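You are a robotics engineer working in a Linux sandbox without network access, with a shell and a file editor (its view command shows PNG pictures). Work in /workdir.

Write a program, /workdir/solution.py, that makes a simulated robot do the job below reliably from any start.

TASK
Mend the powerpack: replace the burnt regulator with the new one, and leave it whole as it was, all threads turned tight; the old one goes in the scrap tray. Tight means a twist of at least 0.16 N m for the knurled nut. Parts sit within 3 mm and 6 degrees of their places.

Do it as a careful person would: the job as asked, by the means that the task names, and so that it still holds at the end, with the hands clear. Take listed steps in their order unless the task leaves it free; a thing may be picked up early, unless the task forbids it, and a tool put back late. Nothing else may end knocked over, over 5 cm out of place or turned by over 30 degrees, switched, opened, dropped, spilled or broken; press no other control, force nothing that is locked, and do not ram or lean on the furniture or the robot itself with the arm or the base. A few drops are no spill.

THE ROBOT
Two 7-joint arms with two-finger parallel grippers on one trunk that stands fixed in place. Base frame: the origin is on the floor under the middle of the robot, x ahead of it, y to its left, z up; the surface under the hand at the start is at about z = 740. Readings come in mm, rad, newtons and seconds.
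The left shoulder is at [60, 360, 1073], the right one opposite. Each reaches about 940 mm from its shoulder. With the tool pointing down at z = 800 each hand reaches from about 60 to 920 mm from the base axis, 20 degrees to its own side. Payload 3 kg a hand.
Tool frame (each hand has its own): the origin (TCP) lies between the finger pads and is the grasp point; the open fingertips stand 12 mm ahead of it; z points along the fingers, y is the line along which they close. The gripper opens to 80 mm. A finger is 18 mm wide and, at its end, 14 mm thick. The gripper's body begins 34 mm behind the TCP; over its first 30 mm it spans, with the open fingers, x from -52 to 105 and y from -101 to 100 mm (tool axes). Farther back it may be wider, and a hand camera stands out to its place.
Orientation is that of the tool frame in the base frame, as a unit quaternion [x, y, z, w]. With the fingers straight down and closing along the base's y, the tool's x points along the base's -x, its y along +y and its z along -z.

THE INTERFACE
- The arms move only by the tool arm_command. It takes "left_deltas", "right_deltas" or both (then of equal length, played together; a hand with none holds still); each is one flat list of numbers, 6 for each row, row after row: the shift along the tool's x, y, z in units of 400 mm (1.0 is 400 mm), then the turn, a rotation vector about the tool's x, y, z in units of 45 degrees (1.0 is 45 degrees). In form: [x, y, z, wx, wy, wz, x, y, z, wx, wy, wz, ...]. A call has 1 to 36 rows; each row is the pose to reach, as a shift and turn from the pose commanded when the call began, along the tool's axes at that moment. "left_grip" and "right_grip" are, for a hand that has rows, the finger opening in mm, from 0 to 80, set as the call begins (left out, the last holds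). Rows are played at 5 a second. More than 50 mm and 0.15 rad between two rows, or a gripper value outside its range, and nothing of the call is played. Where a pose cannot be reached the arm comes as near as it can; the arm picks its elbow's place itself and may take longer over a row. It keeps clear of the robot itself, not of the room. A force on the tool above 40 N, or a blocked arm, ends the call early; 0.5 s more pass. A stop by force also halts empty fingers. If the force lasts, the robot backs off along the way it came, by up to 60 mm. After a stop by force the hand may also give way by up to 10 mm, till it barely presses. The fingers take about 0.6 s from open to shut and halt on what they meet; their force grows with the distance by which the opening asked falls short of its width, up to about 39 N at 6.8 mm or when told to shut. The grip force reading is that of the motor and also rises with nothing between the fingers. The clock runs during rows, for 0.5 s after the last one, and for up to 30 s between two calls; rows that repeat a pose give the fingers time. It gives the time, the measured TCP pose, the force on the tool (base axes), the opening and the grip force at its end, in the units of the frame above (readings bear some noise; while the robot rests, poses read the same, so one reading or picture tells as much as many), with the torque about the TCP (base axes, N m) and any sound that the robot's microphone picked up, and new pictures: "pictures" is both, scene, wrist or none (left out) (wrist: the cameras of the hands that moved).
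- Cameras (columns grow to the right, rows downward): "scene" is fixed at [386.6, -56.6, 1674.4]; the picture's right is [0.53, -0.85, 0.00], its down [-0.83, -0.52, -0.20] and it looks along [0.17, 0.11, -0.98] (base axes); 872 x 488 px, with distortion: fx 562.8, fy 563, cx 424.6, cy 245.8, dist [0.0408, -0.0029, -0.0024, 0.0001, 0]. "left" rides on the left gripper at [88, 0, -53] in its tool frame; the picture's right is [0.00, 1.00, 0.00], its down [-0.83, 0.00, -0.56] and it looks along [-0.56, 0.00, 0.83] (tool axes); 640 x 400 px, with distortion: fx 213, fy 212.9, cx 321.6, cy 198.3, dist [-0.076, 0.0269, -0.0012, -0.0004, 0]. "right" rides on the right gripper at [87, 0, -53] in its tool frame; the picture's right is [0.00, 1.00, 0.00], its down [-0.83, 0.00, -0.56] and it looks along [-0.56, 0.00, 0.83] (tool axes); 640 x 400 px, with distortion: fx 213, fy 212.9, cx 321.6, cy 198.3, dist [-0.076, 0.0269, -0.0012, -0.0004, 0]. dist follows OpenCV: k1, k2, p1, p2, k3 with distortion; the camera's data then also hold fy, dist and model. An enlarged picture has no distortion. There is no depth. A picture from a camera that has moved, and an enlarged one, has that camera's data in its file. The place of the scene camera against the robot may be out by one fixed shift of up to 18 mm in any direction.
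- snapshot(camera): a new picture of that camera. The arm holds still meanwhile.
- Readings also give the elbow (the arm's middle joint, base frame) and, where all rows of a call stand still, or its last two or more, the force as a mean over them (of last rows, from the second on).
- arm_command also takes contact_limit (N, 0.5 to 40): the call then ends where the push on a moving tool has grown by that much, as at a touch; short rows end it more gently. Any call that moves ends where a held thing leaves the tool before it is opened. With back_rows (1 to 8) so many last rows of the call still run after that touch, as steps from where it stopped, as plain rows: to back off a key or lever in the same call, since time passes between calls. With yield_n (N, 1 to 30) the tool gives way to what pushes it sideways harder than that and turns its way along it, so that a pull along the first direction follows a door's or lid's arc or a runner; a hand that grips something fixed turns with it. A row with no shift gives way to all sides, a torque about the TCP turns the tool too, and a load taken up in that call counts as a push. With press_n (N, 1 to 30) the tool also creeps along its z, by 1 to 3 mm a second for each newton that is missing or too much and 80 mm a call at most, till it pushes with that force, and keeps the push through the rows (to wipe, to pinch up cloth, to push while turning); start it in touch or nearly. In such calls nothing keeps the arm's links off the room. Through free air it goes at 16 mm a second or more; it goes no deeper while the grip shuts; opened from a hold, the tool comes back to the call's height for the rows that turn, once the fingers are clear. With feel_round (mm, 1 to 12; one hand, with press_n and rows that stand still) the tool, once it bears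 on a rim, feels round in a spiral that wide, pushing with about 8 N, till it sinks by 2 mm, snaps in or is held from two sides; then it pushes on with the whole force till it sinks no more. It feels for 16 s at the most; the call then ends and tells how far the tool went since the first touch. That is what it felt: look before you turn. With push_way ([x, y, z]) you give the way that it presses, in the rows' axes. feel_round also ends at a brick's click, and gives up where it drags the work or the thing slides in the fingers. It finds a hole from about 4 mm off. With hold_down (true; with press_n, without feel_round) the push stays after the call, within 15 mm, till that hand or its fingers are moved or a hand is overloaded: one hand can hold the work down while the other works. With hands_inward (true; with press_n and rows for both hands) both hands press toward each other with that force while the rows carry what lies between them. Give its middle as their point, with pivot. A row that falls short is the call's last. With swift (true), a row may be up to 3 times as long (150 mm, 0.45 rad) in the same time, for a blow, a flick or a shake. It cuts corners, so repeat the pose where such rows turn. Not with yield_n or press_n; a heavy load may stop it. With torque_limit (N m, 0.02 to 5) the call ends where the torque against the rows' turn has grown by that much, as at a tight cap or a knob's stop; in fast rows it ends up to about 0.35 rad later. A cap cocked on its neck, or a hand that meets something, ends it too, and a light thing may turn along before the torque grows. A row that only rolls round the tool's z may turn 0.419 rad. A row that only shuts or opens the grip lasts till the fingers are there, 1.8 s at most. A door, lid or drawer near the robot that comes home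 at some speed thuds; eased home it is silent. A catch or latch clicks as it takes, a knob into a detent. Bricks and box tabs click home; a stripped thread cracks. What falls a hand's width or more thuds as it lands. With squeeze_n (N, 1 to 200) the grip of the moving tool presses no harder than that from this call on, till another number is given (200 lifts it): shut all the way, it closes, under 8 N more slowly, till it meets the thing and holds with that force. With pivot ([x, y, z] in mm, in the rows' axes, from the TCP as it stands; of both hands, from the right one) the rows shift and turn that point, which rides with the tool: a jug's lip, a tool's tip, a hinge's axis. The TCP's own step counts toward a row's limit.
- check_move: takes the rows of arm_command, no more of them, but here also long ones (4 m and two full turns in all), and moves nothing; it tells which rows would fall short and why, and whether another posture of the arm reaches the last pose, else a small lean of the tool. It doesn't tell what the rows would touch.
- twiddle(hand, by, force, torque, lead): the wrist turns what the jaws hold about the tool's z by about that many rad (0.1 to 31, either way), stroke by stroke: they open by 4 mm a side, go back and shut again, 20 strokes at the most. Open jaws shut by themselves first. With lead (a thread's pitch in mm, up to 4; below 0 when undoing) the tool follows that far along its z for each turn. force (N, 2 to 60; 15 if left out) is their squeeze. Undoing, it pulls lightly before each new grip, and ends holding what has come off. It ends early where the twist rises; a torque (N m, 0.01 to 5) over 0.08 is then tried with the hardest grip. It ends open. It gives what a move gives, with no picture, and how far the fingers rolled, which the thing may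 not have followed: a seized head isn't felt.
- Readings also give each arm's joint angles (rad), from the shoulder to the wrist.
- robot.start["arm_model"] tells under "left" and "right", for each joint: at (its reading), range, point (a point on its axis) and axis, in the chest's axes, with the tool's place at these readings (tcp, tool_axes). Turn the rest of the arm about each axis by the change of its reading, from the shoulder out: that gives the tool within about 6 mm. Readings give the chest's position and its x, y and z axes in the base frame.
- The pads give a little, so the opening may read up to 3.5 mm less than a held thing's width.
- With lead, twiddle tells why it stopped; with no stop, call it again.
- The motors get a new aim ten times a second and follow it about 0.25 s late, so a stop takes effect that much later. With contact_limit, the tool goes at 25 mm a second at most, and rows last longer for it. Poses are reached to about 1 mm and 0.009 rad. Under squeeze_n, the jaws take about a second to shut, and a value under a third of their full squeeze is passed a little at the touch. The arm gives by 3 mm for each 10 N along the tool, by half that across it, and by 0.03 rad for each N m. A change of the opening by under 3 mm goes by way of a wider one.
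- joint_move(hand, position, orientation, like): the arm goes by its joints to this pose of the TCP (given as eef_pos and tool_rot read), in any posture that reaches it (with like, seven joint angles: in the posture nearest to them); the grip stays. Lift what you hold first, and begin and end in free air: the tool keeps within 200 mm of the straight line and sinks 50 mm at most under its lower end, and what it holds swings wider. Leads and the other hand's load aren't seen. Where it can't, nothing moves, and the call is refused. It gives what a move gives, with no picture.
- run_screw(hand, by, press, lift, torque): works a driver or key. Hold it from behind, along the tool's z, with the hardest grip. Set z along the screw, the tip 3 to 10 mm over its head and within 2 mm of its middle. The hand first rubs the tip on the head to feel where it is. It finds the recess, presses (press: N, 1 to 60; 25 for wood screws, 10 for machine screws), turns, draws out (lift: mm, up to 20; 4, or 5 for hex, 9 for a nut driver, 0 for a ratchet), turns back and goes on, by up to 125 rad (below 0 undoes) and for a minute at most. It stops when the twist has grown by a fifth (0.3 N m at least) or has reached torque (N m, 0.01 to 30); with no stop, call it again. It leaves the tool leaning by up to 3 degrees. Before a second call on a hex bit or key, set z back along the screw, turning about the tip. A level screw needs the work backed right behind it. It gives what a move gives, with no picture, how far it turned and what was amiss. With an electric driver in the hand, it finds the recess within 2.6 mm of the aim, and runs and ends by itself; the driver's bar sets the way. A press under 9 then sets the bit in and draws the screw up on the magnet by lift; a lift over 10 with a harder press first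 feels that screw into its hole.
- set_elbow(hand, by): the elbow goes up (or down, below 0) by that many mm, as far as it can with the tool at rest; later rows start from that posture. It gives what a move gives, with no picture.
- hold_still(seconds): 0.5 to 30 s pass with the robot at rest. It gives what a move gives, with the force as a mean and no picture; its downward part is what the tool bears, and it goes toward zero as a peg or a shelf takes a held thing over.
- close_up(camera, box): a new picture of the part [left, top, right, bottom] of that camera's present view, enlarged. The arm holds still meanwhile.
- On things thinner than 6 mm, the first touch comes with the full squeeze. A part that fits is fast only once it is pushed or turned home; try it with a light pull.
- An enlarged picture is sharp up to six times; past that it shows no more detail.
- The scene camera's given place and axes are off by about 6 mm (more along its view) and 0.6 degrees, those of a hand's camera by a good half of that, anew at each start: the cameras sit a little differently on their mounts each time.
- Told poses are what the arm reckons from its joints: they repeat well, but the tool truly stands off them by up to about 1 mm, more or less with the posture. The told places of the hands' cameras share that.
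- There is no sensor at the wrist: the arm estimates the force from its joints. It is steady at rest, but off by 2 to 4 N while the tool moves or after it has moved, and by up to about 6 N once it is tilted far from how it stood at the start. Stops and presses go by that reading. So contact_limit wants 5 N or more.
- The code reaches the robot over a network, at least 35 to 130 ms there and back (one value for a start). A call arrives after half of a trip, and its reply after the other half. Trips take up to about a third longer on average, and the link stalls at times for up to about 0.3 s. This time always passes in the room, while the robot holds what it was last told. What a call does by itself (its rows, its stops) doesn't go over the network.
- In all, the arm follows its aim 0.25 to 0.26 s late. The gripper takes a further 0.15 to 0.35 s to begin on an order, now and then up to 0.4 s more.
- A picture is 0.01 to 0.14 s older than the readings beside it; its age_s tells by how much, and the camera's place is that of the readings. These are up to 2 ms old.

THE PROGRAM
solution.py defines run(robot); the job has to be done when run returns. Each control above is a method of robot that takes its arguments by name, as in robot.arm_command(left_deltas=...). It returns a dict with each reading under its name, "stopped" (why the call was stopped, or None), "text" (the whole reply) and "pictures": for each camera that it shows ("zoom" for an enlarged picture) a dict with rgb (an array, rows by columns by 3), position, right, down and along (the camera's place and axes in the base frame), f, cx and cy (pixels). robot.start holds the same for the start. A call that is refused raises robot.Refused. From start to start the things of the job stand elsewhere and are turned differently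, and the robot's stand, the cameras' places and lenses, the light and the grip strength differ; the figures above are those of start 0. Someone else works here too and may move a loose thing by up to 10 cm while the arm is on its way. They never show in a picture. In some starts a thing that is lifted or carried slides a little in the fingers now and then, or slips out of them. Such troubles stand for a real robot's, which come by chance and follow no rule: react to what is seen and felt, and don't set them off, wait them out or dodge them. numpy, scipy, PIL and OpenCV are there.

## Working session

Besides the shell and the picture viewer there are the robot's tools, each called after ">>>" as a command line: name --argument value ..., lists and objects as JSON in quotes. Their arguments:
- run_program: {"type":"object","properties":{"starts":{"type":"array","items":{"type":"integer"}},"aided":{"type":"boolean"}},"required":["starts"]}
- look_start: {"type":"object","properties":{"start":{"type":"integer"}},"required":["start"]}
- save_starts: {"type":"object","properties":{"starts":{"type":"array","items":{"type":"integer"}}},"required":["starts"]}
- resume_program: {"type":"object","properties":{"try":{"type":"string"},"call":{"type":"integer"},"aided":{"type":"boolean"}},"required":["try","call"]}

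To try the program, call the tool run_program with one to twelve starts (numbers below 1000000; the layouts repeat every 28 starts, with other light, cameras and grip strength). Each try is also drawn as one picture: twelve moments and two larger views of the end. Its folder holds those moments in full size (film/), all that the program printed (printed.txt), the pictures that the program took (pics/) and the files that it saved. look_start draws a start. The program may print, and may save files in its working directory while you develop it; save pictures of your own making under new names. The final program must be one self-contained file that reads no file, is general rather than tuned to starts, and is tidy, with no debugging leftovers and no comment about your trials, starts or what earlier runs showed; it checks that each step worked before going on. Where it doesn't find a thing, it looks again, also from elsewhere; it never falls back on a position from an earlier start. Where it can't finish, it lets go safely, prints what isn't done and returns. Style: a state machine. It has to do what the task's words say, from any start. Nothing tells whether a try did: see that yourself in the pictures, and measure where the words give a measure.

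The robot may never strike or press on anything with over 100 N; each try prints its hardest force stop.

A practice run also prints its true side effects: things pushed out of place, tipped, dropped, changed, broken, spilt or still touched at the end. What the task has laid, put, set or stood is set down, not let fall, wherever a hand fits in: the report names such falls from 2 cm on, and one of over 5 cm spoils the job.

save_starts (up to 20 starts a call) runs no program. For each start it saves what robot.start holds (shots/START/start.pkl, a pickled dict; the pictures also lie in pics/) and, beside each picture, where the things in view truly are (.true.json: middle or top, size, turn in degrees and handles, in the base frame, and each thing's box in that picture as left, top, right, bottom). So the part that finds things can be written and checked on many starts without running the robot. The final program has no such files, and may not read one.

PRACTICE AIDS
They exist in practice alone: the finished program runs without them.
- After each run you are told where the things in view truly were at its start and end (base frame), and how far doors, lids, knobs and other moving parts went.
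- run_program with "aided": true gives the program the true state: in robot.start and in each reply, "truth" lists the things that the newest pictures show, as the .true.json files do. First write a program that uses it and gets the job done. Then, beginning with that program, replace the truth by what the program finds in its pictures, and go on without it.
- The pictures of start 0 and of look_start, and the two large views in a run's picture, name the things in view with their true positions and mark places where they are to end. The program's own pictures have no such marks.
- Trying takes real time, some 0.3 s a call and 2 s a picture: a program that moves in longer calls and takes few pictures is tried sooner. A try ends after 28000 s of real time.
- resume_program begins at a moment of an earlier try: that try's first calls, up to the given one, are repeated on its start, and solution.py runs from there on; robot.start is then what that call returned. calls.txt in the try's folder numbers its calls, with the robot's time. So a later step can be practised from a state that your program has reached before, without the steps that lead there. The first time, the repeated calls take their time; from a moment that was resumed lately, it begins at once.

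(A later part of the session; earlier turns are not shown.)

>>> run_program --starts '[80815,431180,964973,96218,681615,942106,569720,123757,864669,961170,98020,550167]'

```text
start 80815: the program ran to its end; ended at 589 s after 393 calls; force stops 0; side effects: none; picture: runs/055_start80815/film.png
truly, at the start (base frame, mm): powerpack base middle [571.0, 15.0, 776.0], turned -122.0 degrees; new regulator middle [654.0, -96.0, 748.0], turned 14.0 degrees; powerpack cover middle [571.0, 15.0, 785.0], turned -122.0 degrees; knurled nut middle [578.0, 27.0, 812.0], turned -122.0 degrees; scrap top [753.0, 230.0, 744.0], turned -135.0 degrees; scrap tray middle [753.0, 230.0, 752.0], turned -135.0 degrees
truly, at the end (base frame, mm): powerpack base middle [571.0, 15.0, 776.0], turned -122.0 degrees; new regulator middle [547.0, -23.0, 769.0], turned -122.0 degrees; heat sink middle [547.0, -23.0, 788.0], turned -122.0 degrees; powerpack cover middle [571.0, 16.0, 785.0], turned -122.0 degrees; knurled nut middle [578.0, 27.0, 812.0], turned 148.0 degrees; burnt regulator middle [753.0, 229.0, 752.0], turned 45.0 degrees; scrap top [753.0, 230.0, 744.0], turned -135.0 degrees
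Setback while trying to undo the nut and lay it aside: the left arm stopped on its way: stopped in row 8 (left hand): the held thing left the tool; the commanded pose is now the measured one.
Setback while trying to seat the heat sink: the left arm stopped lifting the heat sink: stopped in row 5 (left hand): the held thing left the tool; the commanded pose is now the measured one.
Setback while trying to seat the cover: the cover was not where it had been seen.
The powerpack is mended.

start 431180: the program ran to its end; ended at 572 s after 395 calls; force stops 0; side effects: none; picture: runs/055_start431180/film.png
truly, at the start (base frame, mm): powerpack base middle [624.0, -116.0, 776.0], turned -130.0 degrees; new regulator middle [440.0, -28.0, 748.0], turned 142.0 degrees; powerpack cover middle [624.0, -116.0, 785.0], turned -130.0 degrees; knurled nut middle [633.0, -105.0, 812.0], turned -130.0 degrees; scrap top [564.0, 56.0, 744.0], turned -44.0 degrees; scrap tray middle [564.0, 56.0, 752.0], turned -44.0 degrees
truly, at the end (base frame, mm): powerpack base middle [624.0, -117.0, 776.0], turned -131.0 degrees; new regulator middle [594.0, -152.0, 769.0], turned -131.0 degrees; powerpack cover middle [624.0, -117.0, 785.0], turned -131.0 degrees; knurled nut middle [633.0, -106.0, 812.0], turned -170.0 degrees; burnt regulator middle [563.0, 57.0, 752.0], turned 136.0 degrees; scrap top [564.0, 56.0, 744.0], turned -44.0 degrees
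The powerpack is mended.

start 964973: the program ran to its end; ended at 538 s after 402 calls; force stops 0; side effects: none; picture: runs/055_start964973/film.png
truly, at the start (base frame, mm): powerpack base middle [483.0, -459.0, 776.0], turned 139.0 degrees; new regulator middle [402.0, -331.0, 748.0], turned -24.0 degrees; powerpack cover middle [483.0, -459.0, 785.0], turned 139.0 degrees; knurled nut middle [494.0, -469.0, 812.0], turned 139.0 degrees; scrap top [745.0, -420.0, 744.0], turned 180.0 degrees; scrap tray middle [745.0, -420.0, 752.0], turned 180.0 degrees
truly, at the end (base frame, mm): powerpack base middle [483.0, -459.0, 776.0], turned 139.0 degrees; new regulator middle [449.0, -429.0, 769.0], turned 139.0 degrees; powerpack cover middle [484.0, -459.0, 785.0], turned 139.0 degrees; knurled nut middle [494.0, -469.0, 812.0], turned 125.0 degrees; burnt regulator middle [744.0, -420.0, 752.0], turned 180.0 degrees; scrap top [745.0, -420.0, 744.0], turned 180.0 degrees
Setback while trying to seat the heat sink: the heat sink was not where it had been seen.
The powerpack is mended.

start 96218: the program ran to its end; ended at 556 s after 367 calls; force stops 0; side effects: none; picture: runs/055_start96218/film.png
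truly, at the start (base frame, mm): powerpack base middle [666.0, -50.0, 776.0], turned -78.0 degrees; new regulator middle [586.0, -196.0, 748.0], turned 132.0 degrees; powerpack cover middle [666.0, -49.0, 785.0], turned -78.0 degrees; knurled nut middle [663.0, -36.0, 812.0], turned -78.0 degrees; scrap top [824.0, 159.0, 744.0], turned -135.0 degrees; scrap tray middle [824.0, 159.0, 752.0], turned -135.0 degrees
truly, at the end (base frame, mm): powerpack base middle [665.0, -50.0, 776.0], turned -78.0 degrees; new regulator middle [676.0, -94.0, 769.0], turned -78.0 degrees; powerpack cover middle [665.0, -49.0, 785.0], turned -78.0 degrees; knurled nut middle [662.0, -36.0, 812.0], turned -106.0 degrees; burnt regulator middle [818.0, 151.0, 752.0], turned 29.0 degrees; scrap top [824.0, 159.0, 744.0], turned -135.0 degrees
The powerpack is mended.

start 681615: the program ran to its end; ended at 642 s after 429 calls; force stops 0; side effects: none; picture: runs/055_start681615/film.png
truly, at the start (base frame, mm): powerpack base middle [639.0, 8.0, 776.0], turned -127.0 degrees; new regulator middle [780.0, 55.0, 748.0], turned 125.0 degrees; powerpack cover middle [639.0, 8.0, 785.0], turned -127.0 degrees; knurled nut middle [647.0, 19.0, 812.0], turned -127.0 degrees; scrap top [859.0, 124.0, 744.0], turned -135.0 degrees; scrap tray middle [859.0, 124.0, 752.0], turned -135.0 degrees
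truly, at the end (base frame, mm): powerpack base middle [640.0, 8.0, 776.0], turned -127.0 degrees; new regulator middle [613.0, -28.0, 769.0], turned -127.0 degrees; powerpack cover middle [640.0, 8.0, 785.0], turned -127.0 degrees; knurled nut middle [648.0, 20.0, 812.0], turned 35.0 degrees; burnt regulator middle [842.0, 111.0, 752.0], turned -46.0 degrees; scrap top [859.0, 124.0, 744.0], turned -135.0 degrees
Setback while trying to seat the heat sink: the heat sink was not where it had been seen.
The powerpack is mended.

start 942106: the program ran to its end; ended at 673 s after 511 calls; force stops 0; side effects: none; picture: runs/055_start942106/film.png
truly, at the start (base frame, mm): powerpack base middle [659.0, -173.0, 776.0], turned -140.0 degrees; new regulator middle [534.0, -110.0, 748.0], turned 45.0 degrees; powerpack cover middle [659.0, -173.0, 785.0], turned -140.0 degrees; knurled nut middle [670.0, -165.0, 812.0], turned -140.0 degrees; scrap top [697.0, 76.0, 744.0], turned -147.0 degrees; scrap tray middle [697.0, 76.0, 752.0], turned -147.0 degrees
truly, at the end (base frame, mm): powerpack base middle [660.0, -173.0, 776.0], turned -141.0 degrees; new regulator middle [625.0, -202.0, 769.0], turned -141.0 degrees; powerpack cover middle [660.0, -173.0, 785.0], turned -141.0 degrees; knurled nut middle [671.0, -164.0, 812.0], turned -119.0 degrees; burnt regulator middle [694.0, 73.0, 752.0], turned -147.0 degrees; scrap top [697.0, 76.0, 744.0], turned -147.0 degrees
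Setback while trying to lay the cover aside: the right arm stopped lifting the cover: stopped in row 4 (right hand): the held thing left the tool; the commanded pose is now the measured one.
Setback while trying to seat the new regulator: the new regulator was not where it had been seen.
The powerpack is mended.

start 569720: the program ran to its end; ended at 668 s after 451 calls; force stops 0; side effects: none; picture: runs/055_start569720/film.png
truly, at the start (base frame, mm): powerpack base middle [697.0, -63.0, 776.0], turned -93.0 degrees; new regulator middle [538.0, -124.0, 748.0], turned 80.0 degrees; powerpack cover middle [697.0, -63.0, 785.0], turned -93.0 degrees; knurled nut middle [697.0, -49.0, 812.0], turned -93.0 degrees; scrap top [626.0, 108.0, 744.0], turned 30.0 degrees; scrap tray middle [626.0, 108.0, 752.0], turned 30.0 degrees
truly, at the end (base frame, mm): powerpack base middle [696.0, -65.0, 776.0], turned -93.0 degrees; new regulator middle [694.0, -110.0, 769.0], turned -93.0 degrees; powerpack cover middle [696.0, -65.0, 785.0], turned -93.0 degrees; knurled nut middle [696.0, -51.0, 812.0], turned 116.0 degrees; burnt regulator middle [609.0, 102.0, 752.0], turned -61.0 degrees; scrap top [626.0, 108.0, 744.0], turned 30.0 degrees
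The powerpack is mended.

start 123757: the program ran to its end; ended at 483 s after 354 calls; force stops 0; side effects: none; picture: runs/055_start123757/film.png
truly, at the start (base frame, mm): powerpack base middle [663.0, 23.0, 776.0], turned -102.0 degrees; new regulator middle [449.0, -106.0, 748.0], turned -93.0 degrees; powerpack cover middle [663.0, 23.0, 785.0], turned -102.0 degrees; knurled nut middle [666.0, 37.0, 812.0], turned -102.0 degrees; scrap top [753.0, 230.0, 744.0], turned -135.0 degrees; scrap tray middle [753.0, 230.0, 752.0], turned -135.0 degrees
truly, at the end (base frame, mm): powerpack base middle [662.0, 23.0, 776.0], turned -102.0 degrees; new regulator middle [653.0, -21.0, 769.0], turned -102.0 degrees; powerpack cover middle [663.0, 24.0, 785.0], turned -102.0 degrees; knurled nut middle [665.0, 37.0, 812.0], turned -116.0 degrees; burnt regulator middle [751.0, 229.0, 752.0], turned 45.0 degrees; scrap top [753.0, 230.0, 744.0], turned -135.0 degrees
The powerpack is mended.

start 864669: the program ran to its end; ended at 577 s after 405 calls; force stops 0; side effects: none; picture: runs/055_start864669/film.png
truly, at the start (base frame, mm): powerpack base middle [638.0, -39.0, 776.0], turned -177.0 degrees; new regulator middle [394.0, 18.0, 748.0], turned -143.0 degrees; powerpack cover middle [638.0, -39.0, 785.0], turned -177.0 degrees; knurled nut middle [652.0, -38.0, 812.0], turned -177.0 degrees; scrap top [503.0, 105.0, 744.0], turned -131.0 degrees; scrap tray middle [503.0, 105.0, 752.0], turned -131.0 degrees
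truly, at the end (base frame, mm): powerpack base middle [638.0, -38.0, 776.0], turned -177.0 degrees; powerpack cover middle [639.0, -39.0, 785.0], turned -178.0 degrees; knurled nut middle [652.0, -38.0, 812.0], turned -89.0 degrees; burnt regulator middle [502.0, 105.0, 752.0], turned -131.0 degrees; scrap top [503.0, 105.0, 744.0], turned -131.0 degrees
The powerpack is mended.

start 961170: the program ran to its end; ended at 550 s after 376 calls; force stops 0; side effects: none; picture: runs/055_start961170/film.png
truly, at the start (base frame, mm): powerpack base middle [656.0, -43.0, 776.0], turned -83.0 degrees; new regulator middle [474.0, -26.0, 748.0], turned 139.0 degrees; powerpack cover middle [656.0, -43.0, 785.0], turned -83.0 degrees; knurled nut middle [654.0, -29.0, 812.0], turned -83.0 degrees; scrap top [788.0, 195.0, 744.0], turned -135.0 degrees; scrap tray middle [788.0, 195.0, 752.0], turned -135.0 degrees
truly, at the end (base frame, mm): powerpack base middle [656.0, -43.0, 776.0], turned -83.0 degrees; new regulator middle [661.0, -88.0, 769.0], turned -83.0 degrees; powerpack cover middle [656.0, -42.0, 785.0], turned -83.0 degrees; knurled nut middle [654.0, -29.0, 812.0], turned -107.0 degrees; burnt regulator middle [787.0, 193.0, 752.0], turned 45.0 degrees; scrap top [788.0, 195.0, 744.0], turned -135.0 degrees
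The powerpack is mended.

start 98020: the program ran to its end; ended at 578 s after 415 calls; force stops 0; side effects: none; picture: runs/055_start98020/film.png
truly, at the start (base frame, mm): powerpack base middle [667.0, -27.0, 776.0], turned -98.0 degrees; new regulator middle [539.0, -159.0, 748.0], turned -167.0 degrees; powerpack cover middle [667.0, -27.0, 785.0], turned -98.0 degrees; knurled nut middle [669.0, -13.0, 812.0], turned -98.0 degrees; scrap top [551.0, 80.0, 744.0], turned 44.0 degrees; scrap tray middle [551.0, 80.0, 752.0], turned 44.0 degrees
truly, at the end (base frame, mm): powerpack base middle [665.0, -26.0, 776.0], turned -98.0 degrees; new regulator middle [659.0, -71.0, 769.0], turned -98.0 degrees; powerpack cover middle [665.0, -26.0, 785.0], turned -98.0 degrees; knurled nut middle [667.0, -12.0, 812.0], turned 165.0 degrees; burnt regulator middle [550.0, 79.0, 752.0], turned 29.0 degrees; scrap top [551.0, 80.0, 744.0], turned 44.0 degrees
The powerpack is mended.

start 550167: the program ran to its end; ended at 588 s after 405 calls; force stops 0; side effects: none; picture: runs/055_start550167/film.png
truly, at the start (base frame, mm): powerpack base middle [649.0, 53.0, 776.0], turned -151.0 degrees; new regulator middle [707.0, -176.0, 748.0], turned -151.0 degrees; powerpack cover middle [649.0, 53.0, 785.0], turned -151.0 degrees; knurled nut middle [661.0, 60.0, 812.0], turned -151.0 degrees; scrap top [824.0, 159.0, 744.0], turned -135.0 degrees; scrap tray middle [824.0, 159.0, 752.0], turned -135.0 degrees
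truly, at the end (base frame, mm): powerpack base middle [648.0, 52.0, 776.0], turned -151.0 degrees; new regulator middle [607.0, 31.0, 769.0], turned -151.0 degrees; powerpack cover middle [647.0, 53.0, 785.0], turned -151.0 degrees; knurled nut middle [660.0, 59.0, 812.0], turned -106.0 degrees; burnt regulator middle [811.0, 147.0, 752.0], turned 136.0 degrees; scrap top [824.0, 159.0, 744.0], turned -135.0 degrees
Setback while trying to seat the new regulator: the right arm stopped on its way: stopped in row 5 (right hand): the held thing left the tool; the commanded pose is now the measured one.
The powerpack is mended.
```

```bash
cd /workdir && python3 - <<'E'
import cv2,glob,numpy as np
ims=[]
for s in [80815, 431180, 964973, 96218, 681615, 942106, 569720, 123757, 864669, 961170, 98020, 550167]:
    im=cv2.imread(f'runs/055_start{s}/film.png'); h=im.shape[0]
    a=cv2.resize(im[h-400:,:640],(480,300)); cv2.putText(a,str(s),(6,26),0,0.9,(0,255,255),2); ims.append(a)
cv2.imwrite('view/end055.png',np.vstack([np.hstack(ims[k:k+3]) for k in range(0,12,3)]))
E
ls runs/055_start864669 runs/055_start864669/pics | head -20; ls runs/055_start864669/pics | grep -c png; ls runs/055_start864669/pics | tail -4; cat runs/055_start864669/printed.txt | tail -20
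```

```text
runs/055_start864669:
calls.txt
film
film.png
pics
printed.txt
solution.py

runs/055_start864669/pics:
000_left.json
000_left.png
000_right.json
000_right.png
000_scene.json
000_scene.png
001_zoom.json
001_zoom.png
002_zoom.json
002_zoom.png
003_left.json
81
328_zoom.json
328_zoom.png
330_zoom.json
330_zoom.png
The powerpack is mended.
```

View /workdir/view/end055.png

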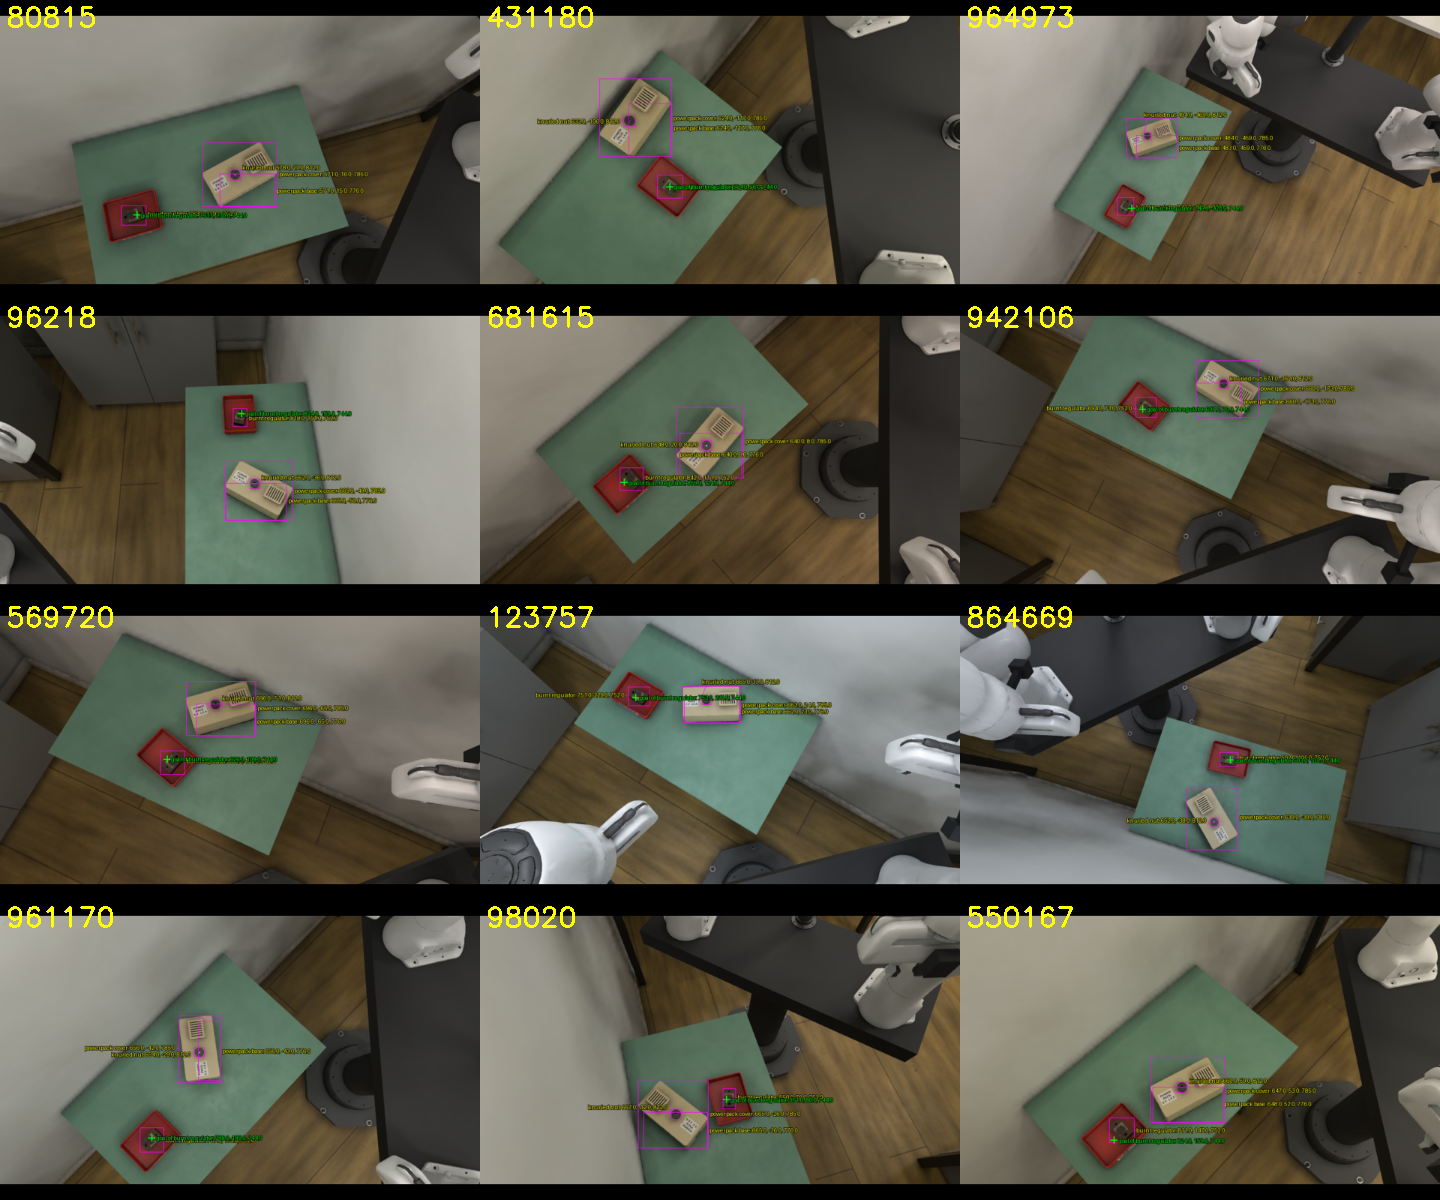

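View /workdir/runs/055_start864669/film.png

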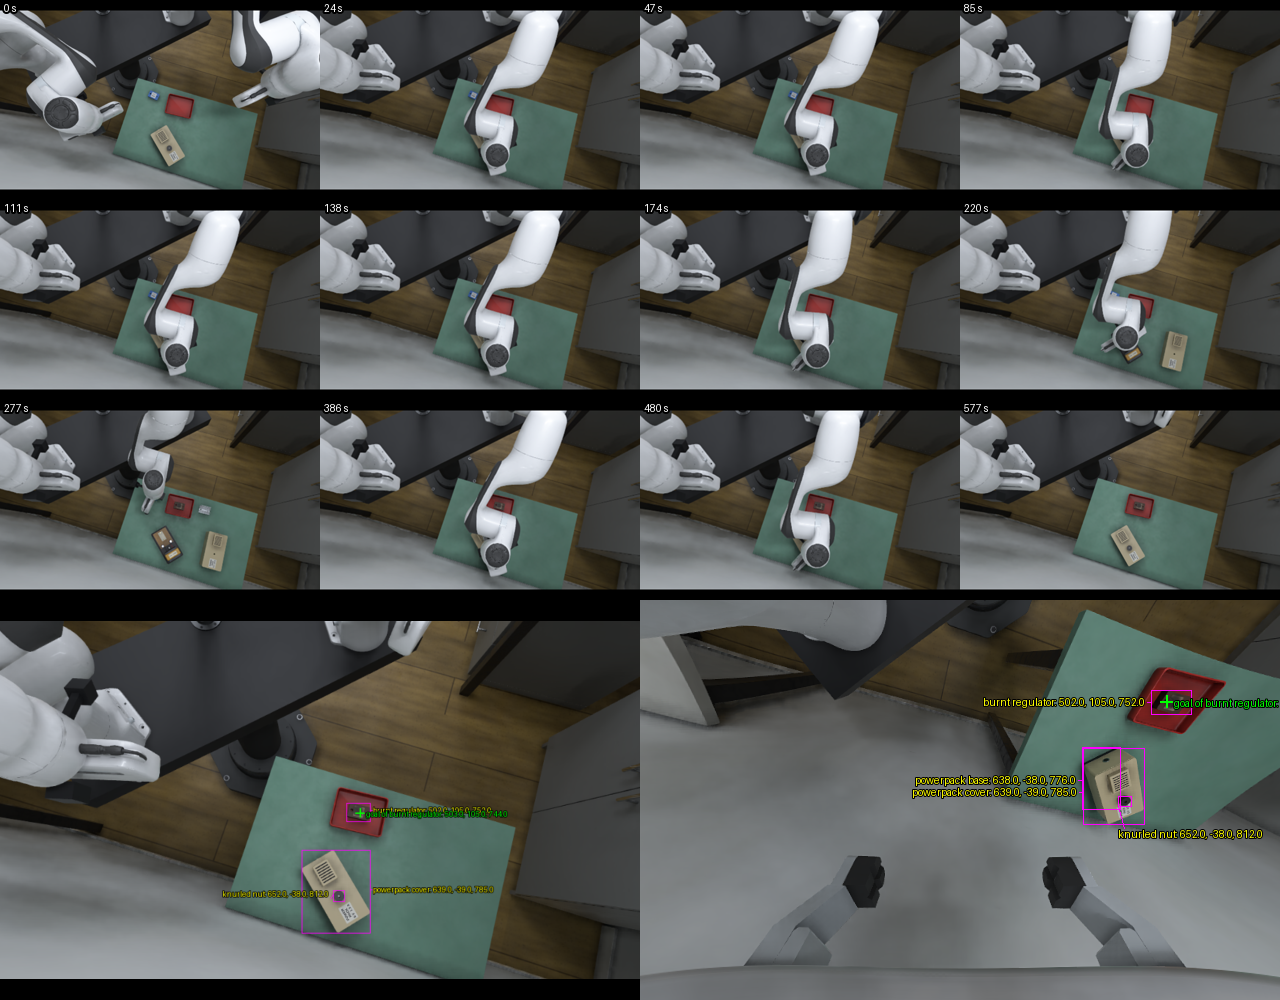

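```bash
cd /workdir && python3 - <<'E'
import cv2,glob,numpy as np
fs=[f for f in sorted(glob.glob('runs/055_start864669/pics/*_zoom.png')) if 195<=int(f.split('/')[-1][:3])<=262]
ims=[]
for f in fs[:28]:
    a=cv2.resize(cv2.imread(f),(320,200)); cv2.putText(a,f.split('/')[-1][:3],(4,20),0,0.7,(0,255,255),2); ims.append(a)
while len(ims)%4: ims.append(ims[0]*0)
cv2.imwrite('view/m.png',np.vstack([np.hstack(ims[k:k+4]) for k in range(0,len(ims),4)]))
E
cmp solution.py runs/055_start864669/solution.py && cmp solution.py dev/cand_055.py && echo same; grep -n "truth\|open(\|pickle\|TODO\|debug" solution.py; grep -n "print(" solution.py; grep -n -i "trial\|earlier run\|start [0-9]" solution.py; grep -n "#" solution.py | grep -v -- "-----" | cut -c1-150 | head -90
```

```text
same
2055:            print(f"Setback while trying to {state.value}: {setback}.")
2058:        print("The powerpack is mended.")
2060:        print("Not done:", "; ".join(job.left_to_do(state)) + ".")
141:# Weights on red, green and blue that tell the inside of an edge from its outside.
151:# When an edge shows: the range of the cosine between its outward side and the way to the camera.
164:    signed: np.ndarray      # False where the contrast may go either way
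165:    face: np.ndarray        # the normal of a face that has to be in sight, or zero
166:    squarely: np.ndarray    # the least cosine at which that face has to be seen
167:    walls: np.ndarray       # the normal of walls that rise close by on both sides, or zero
261:# Colours, as lowest and highest logs of red/green, blue/green and green, less the table's.
272:PITCH = 1.0         # of the nut's thread, in mm a turn
273:THREAD_TURNS = 6    # from where the nut takes the thread to where it bears on the cover
274:HEIGHT_WORTH = 2.5  # heights are known better than places, so a gap over a thing counts for more
275:INSIDE = -7.0       # the room of a point that surely lies inside a thing
302:    solid: Edges = None        # its edges from all sides, for a part that may topple
303:    blocks: list = None        # (x, y, length, width, top) of the room that it takes up
304:    handle: tuple = None       # (x, z) of the grasp point, and length and width there
305:    seat: tuple = None         # its place in the frame of the base
306:    entry: float = 0.0         # how far over its seat it meets what guides it
307:    twofold: bool = False      # its outline is the same after half a turn
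311:    lost: bool = True          # it has to be sought
312:    fallen: bool = False       # it may lie askew, or on top of something
492:    merit: float = -math.inf    # the edges that match, as far as they are plain, less those that do not
629:# How far a fit may stray, freedom by freedom.
630:STANDING = (5, 5, 0.3, 0.003, 0.003, 0.1)   # for a thing that stands on something level
631:LARGE = (5, 5, 1, 0.003, 0.003, 0.1)        # for such a thing whose size tells its distance
632:ASKEW = (5, 5, 5, 0.08, 0.08, 0.1)          # for one that need not stand level
633:TUMBLED = (8, 8, 8, 0.2, 0.2, 0.2)          # and for one that may lie any way up
704:        # A loose part lies inside nothing, and off the table only where something bears it.
725:        # Only its two holes, one wide and one narrow, tell which way round it lies.
761:    # The guess stands unless another way up fits clearly better.
790:MOST_ACROSS = 51 * DEG      # how far an arm readily reaches across the trunk
791:MOST_EXCESS = 3.5           # how far the told height of a tool may be out
853:        self.excess = 0.0           # how far the tool truly stands over its told height
854:        self.aim = self.pose        # where the tool settles under the present command
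855:        self.settled = 1            # free moves that this estimate rests on
856:        self.mount = MOUNT          # how the camera truly sits on the tool
857:        self.told = inverse(MOUNT)  # the tool's pose in the frame that the pictures are told in
859:        self.load = None            # the thing in the fingers
860:        self.held = None            # its pose in the tool's frame
861:        self.width = None           # the opening that it gave
1039:RELAY_COST = 12.0       # what it is worth to spare laying a thing down on its way
1040:BRUSH_COST = 100.0      # and to spare a grasp in which a finger may brush something
1041:TOPPLED = 30 * DEG      # a part that leans more has to be set upright first
1042:MOST_LEAN = 51 * DEG    # of a hand that does so
1043:WIDEST = 80             # opening of the fingers
1044:NUT_OPENING = 32        # narrow enough for the fingers to pass the cover's vent
1045:HANDY = 770.0           # how far from a shoulder a thing is easily taken
1046:LONGEST_SHIFT = 42.0    # how far the pack may be moved to make room for the hand
1052:    hold: np.ndarray    # the tool's pose in the thing's frame, once the fingers are shut
1053:    width: float        # of the thing between the shut fingers
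1055:    skew: float = 0.0   # how far the fingers turn the thing as they shut
1056:    lean: float = 0.0   # how far the tool leans about the line that they shut along
1080:    first: float = 0.0  # the tool's heading where an undoing stroke begins
1081:    last: float = 0.0   # and where it ends
1102:        self.undone = 0.0       # the turns by which the nut is undone
1103:        self.tried = []         # the held thing, wherever it could not be set down
1308:            # Once past its balance it falls the rest of the way, and most easily about its longest side.
1426:TRAVEL_Z = TABLE_Z + 95     # clear of all that stands on the table
1427:HOVER = 70.0                # over a grasp, the height from which the camera has a good view
1428:NEAR = 22.0                 # and the height at which the fingertips just clear the thing
1429:HAND_ROOM = 30.0            # what a hand on its way is to keep off the wall
1430:ELBOW_ROOM = 200.0          # and what its elbow is
1431:SURE = 0.5                  # the share of a thing's edges that has to match
1432:SURER = 0.6                 # and of one that may lie any way up
1433:FIRM, HARDEST = 25, 200     # squeezes
1435:# How a held thing may stray in the tool's axes; the nut lies in the grooves of the pads.
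1439:# Where else a part is tried that does not go on its seat, in the base's axes.
1450:        self.home = None        # the pose that the pack was moved away from
1651:                # The pack is measured now, by the same hand, while that is still empty.
1803:TIGHT = 0.3             # N m: the twist to which the nut is turned, well over what counts as tight
1804:LEAST_TIGHT = 0.2       # and what will do where the fingers slip before that
1805:LAST_NIP = 15 * DEG     # a further turn, which makes up for the doubt in the twist's reading
1806:NEARLY_OFF = 4.5        # turns undone, from which on the nut is tried with a pull
1807:MOST_SETBACKS = 9       # in any one state
1861:        # One that has only slipped on to its stud comes off without a turn.
1887:        # One that has slipped into the tray is set down anew only where that is easy.
1914:            # It has slipped on to its stud, and may sit cocked there.
1916:        self.fit(scene.cover)       # in case it had to come off for the hand to get at the nut
```

View /workdir/view/m.png

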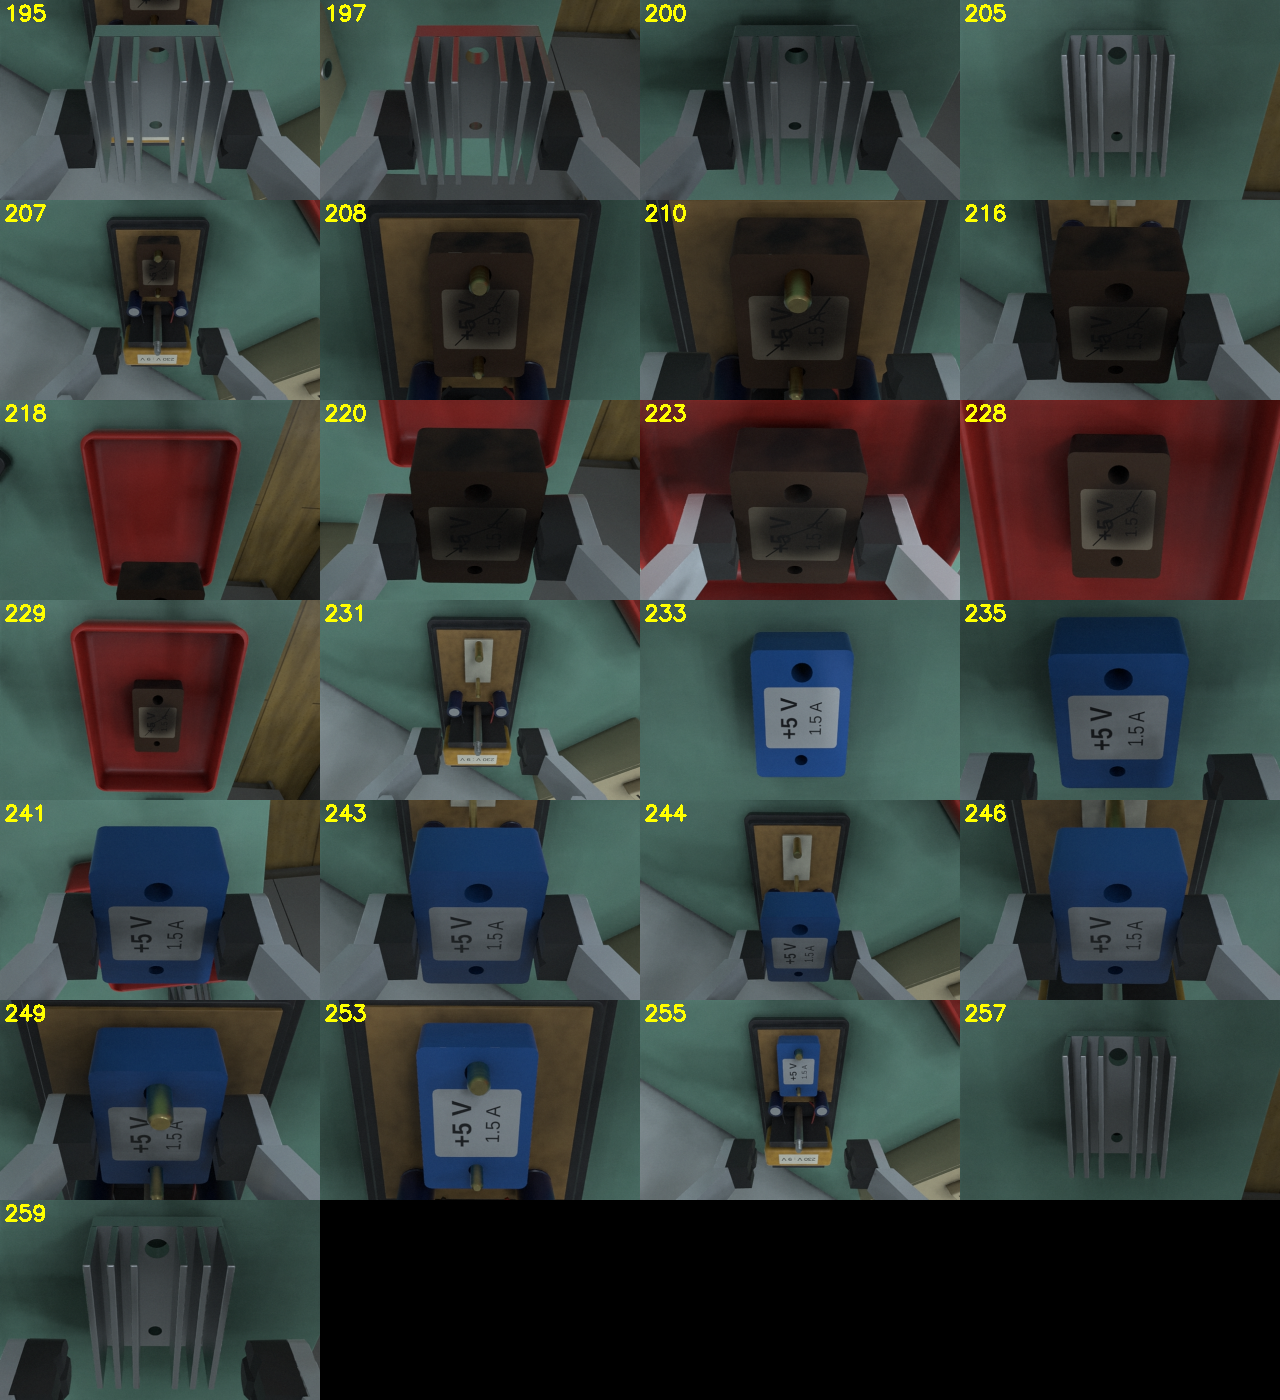

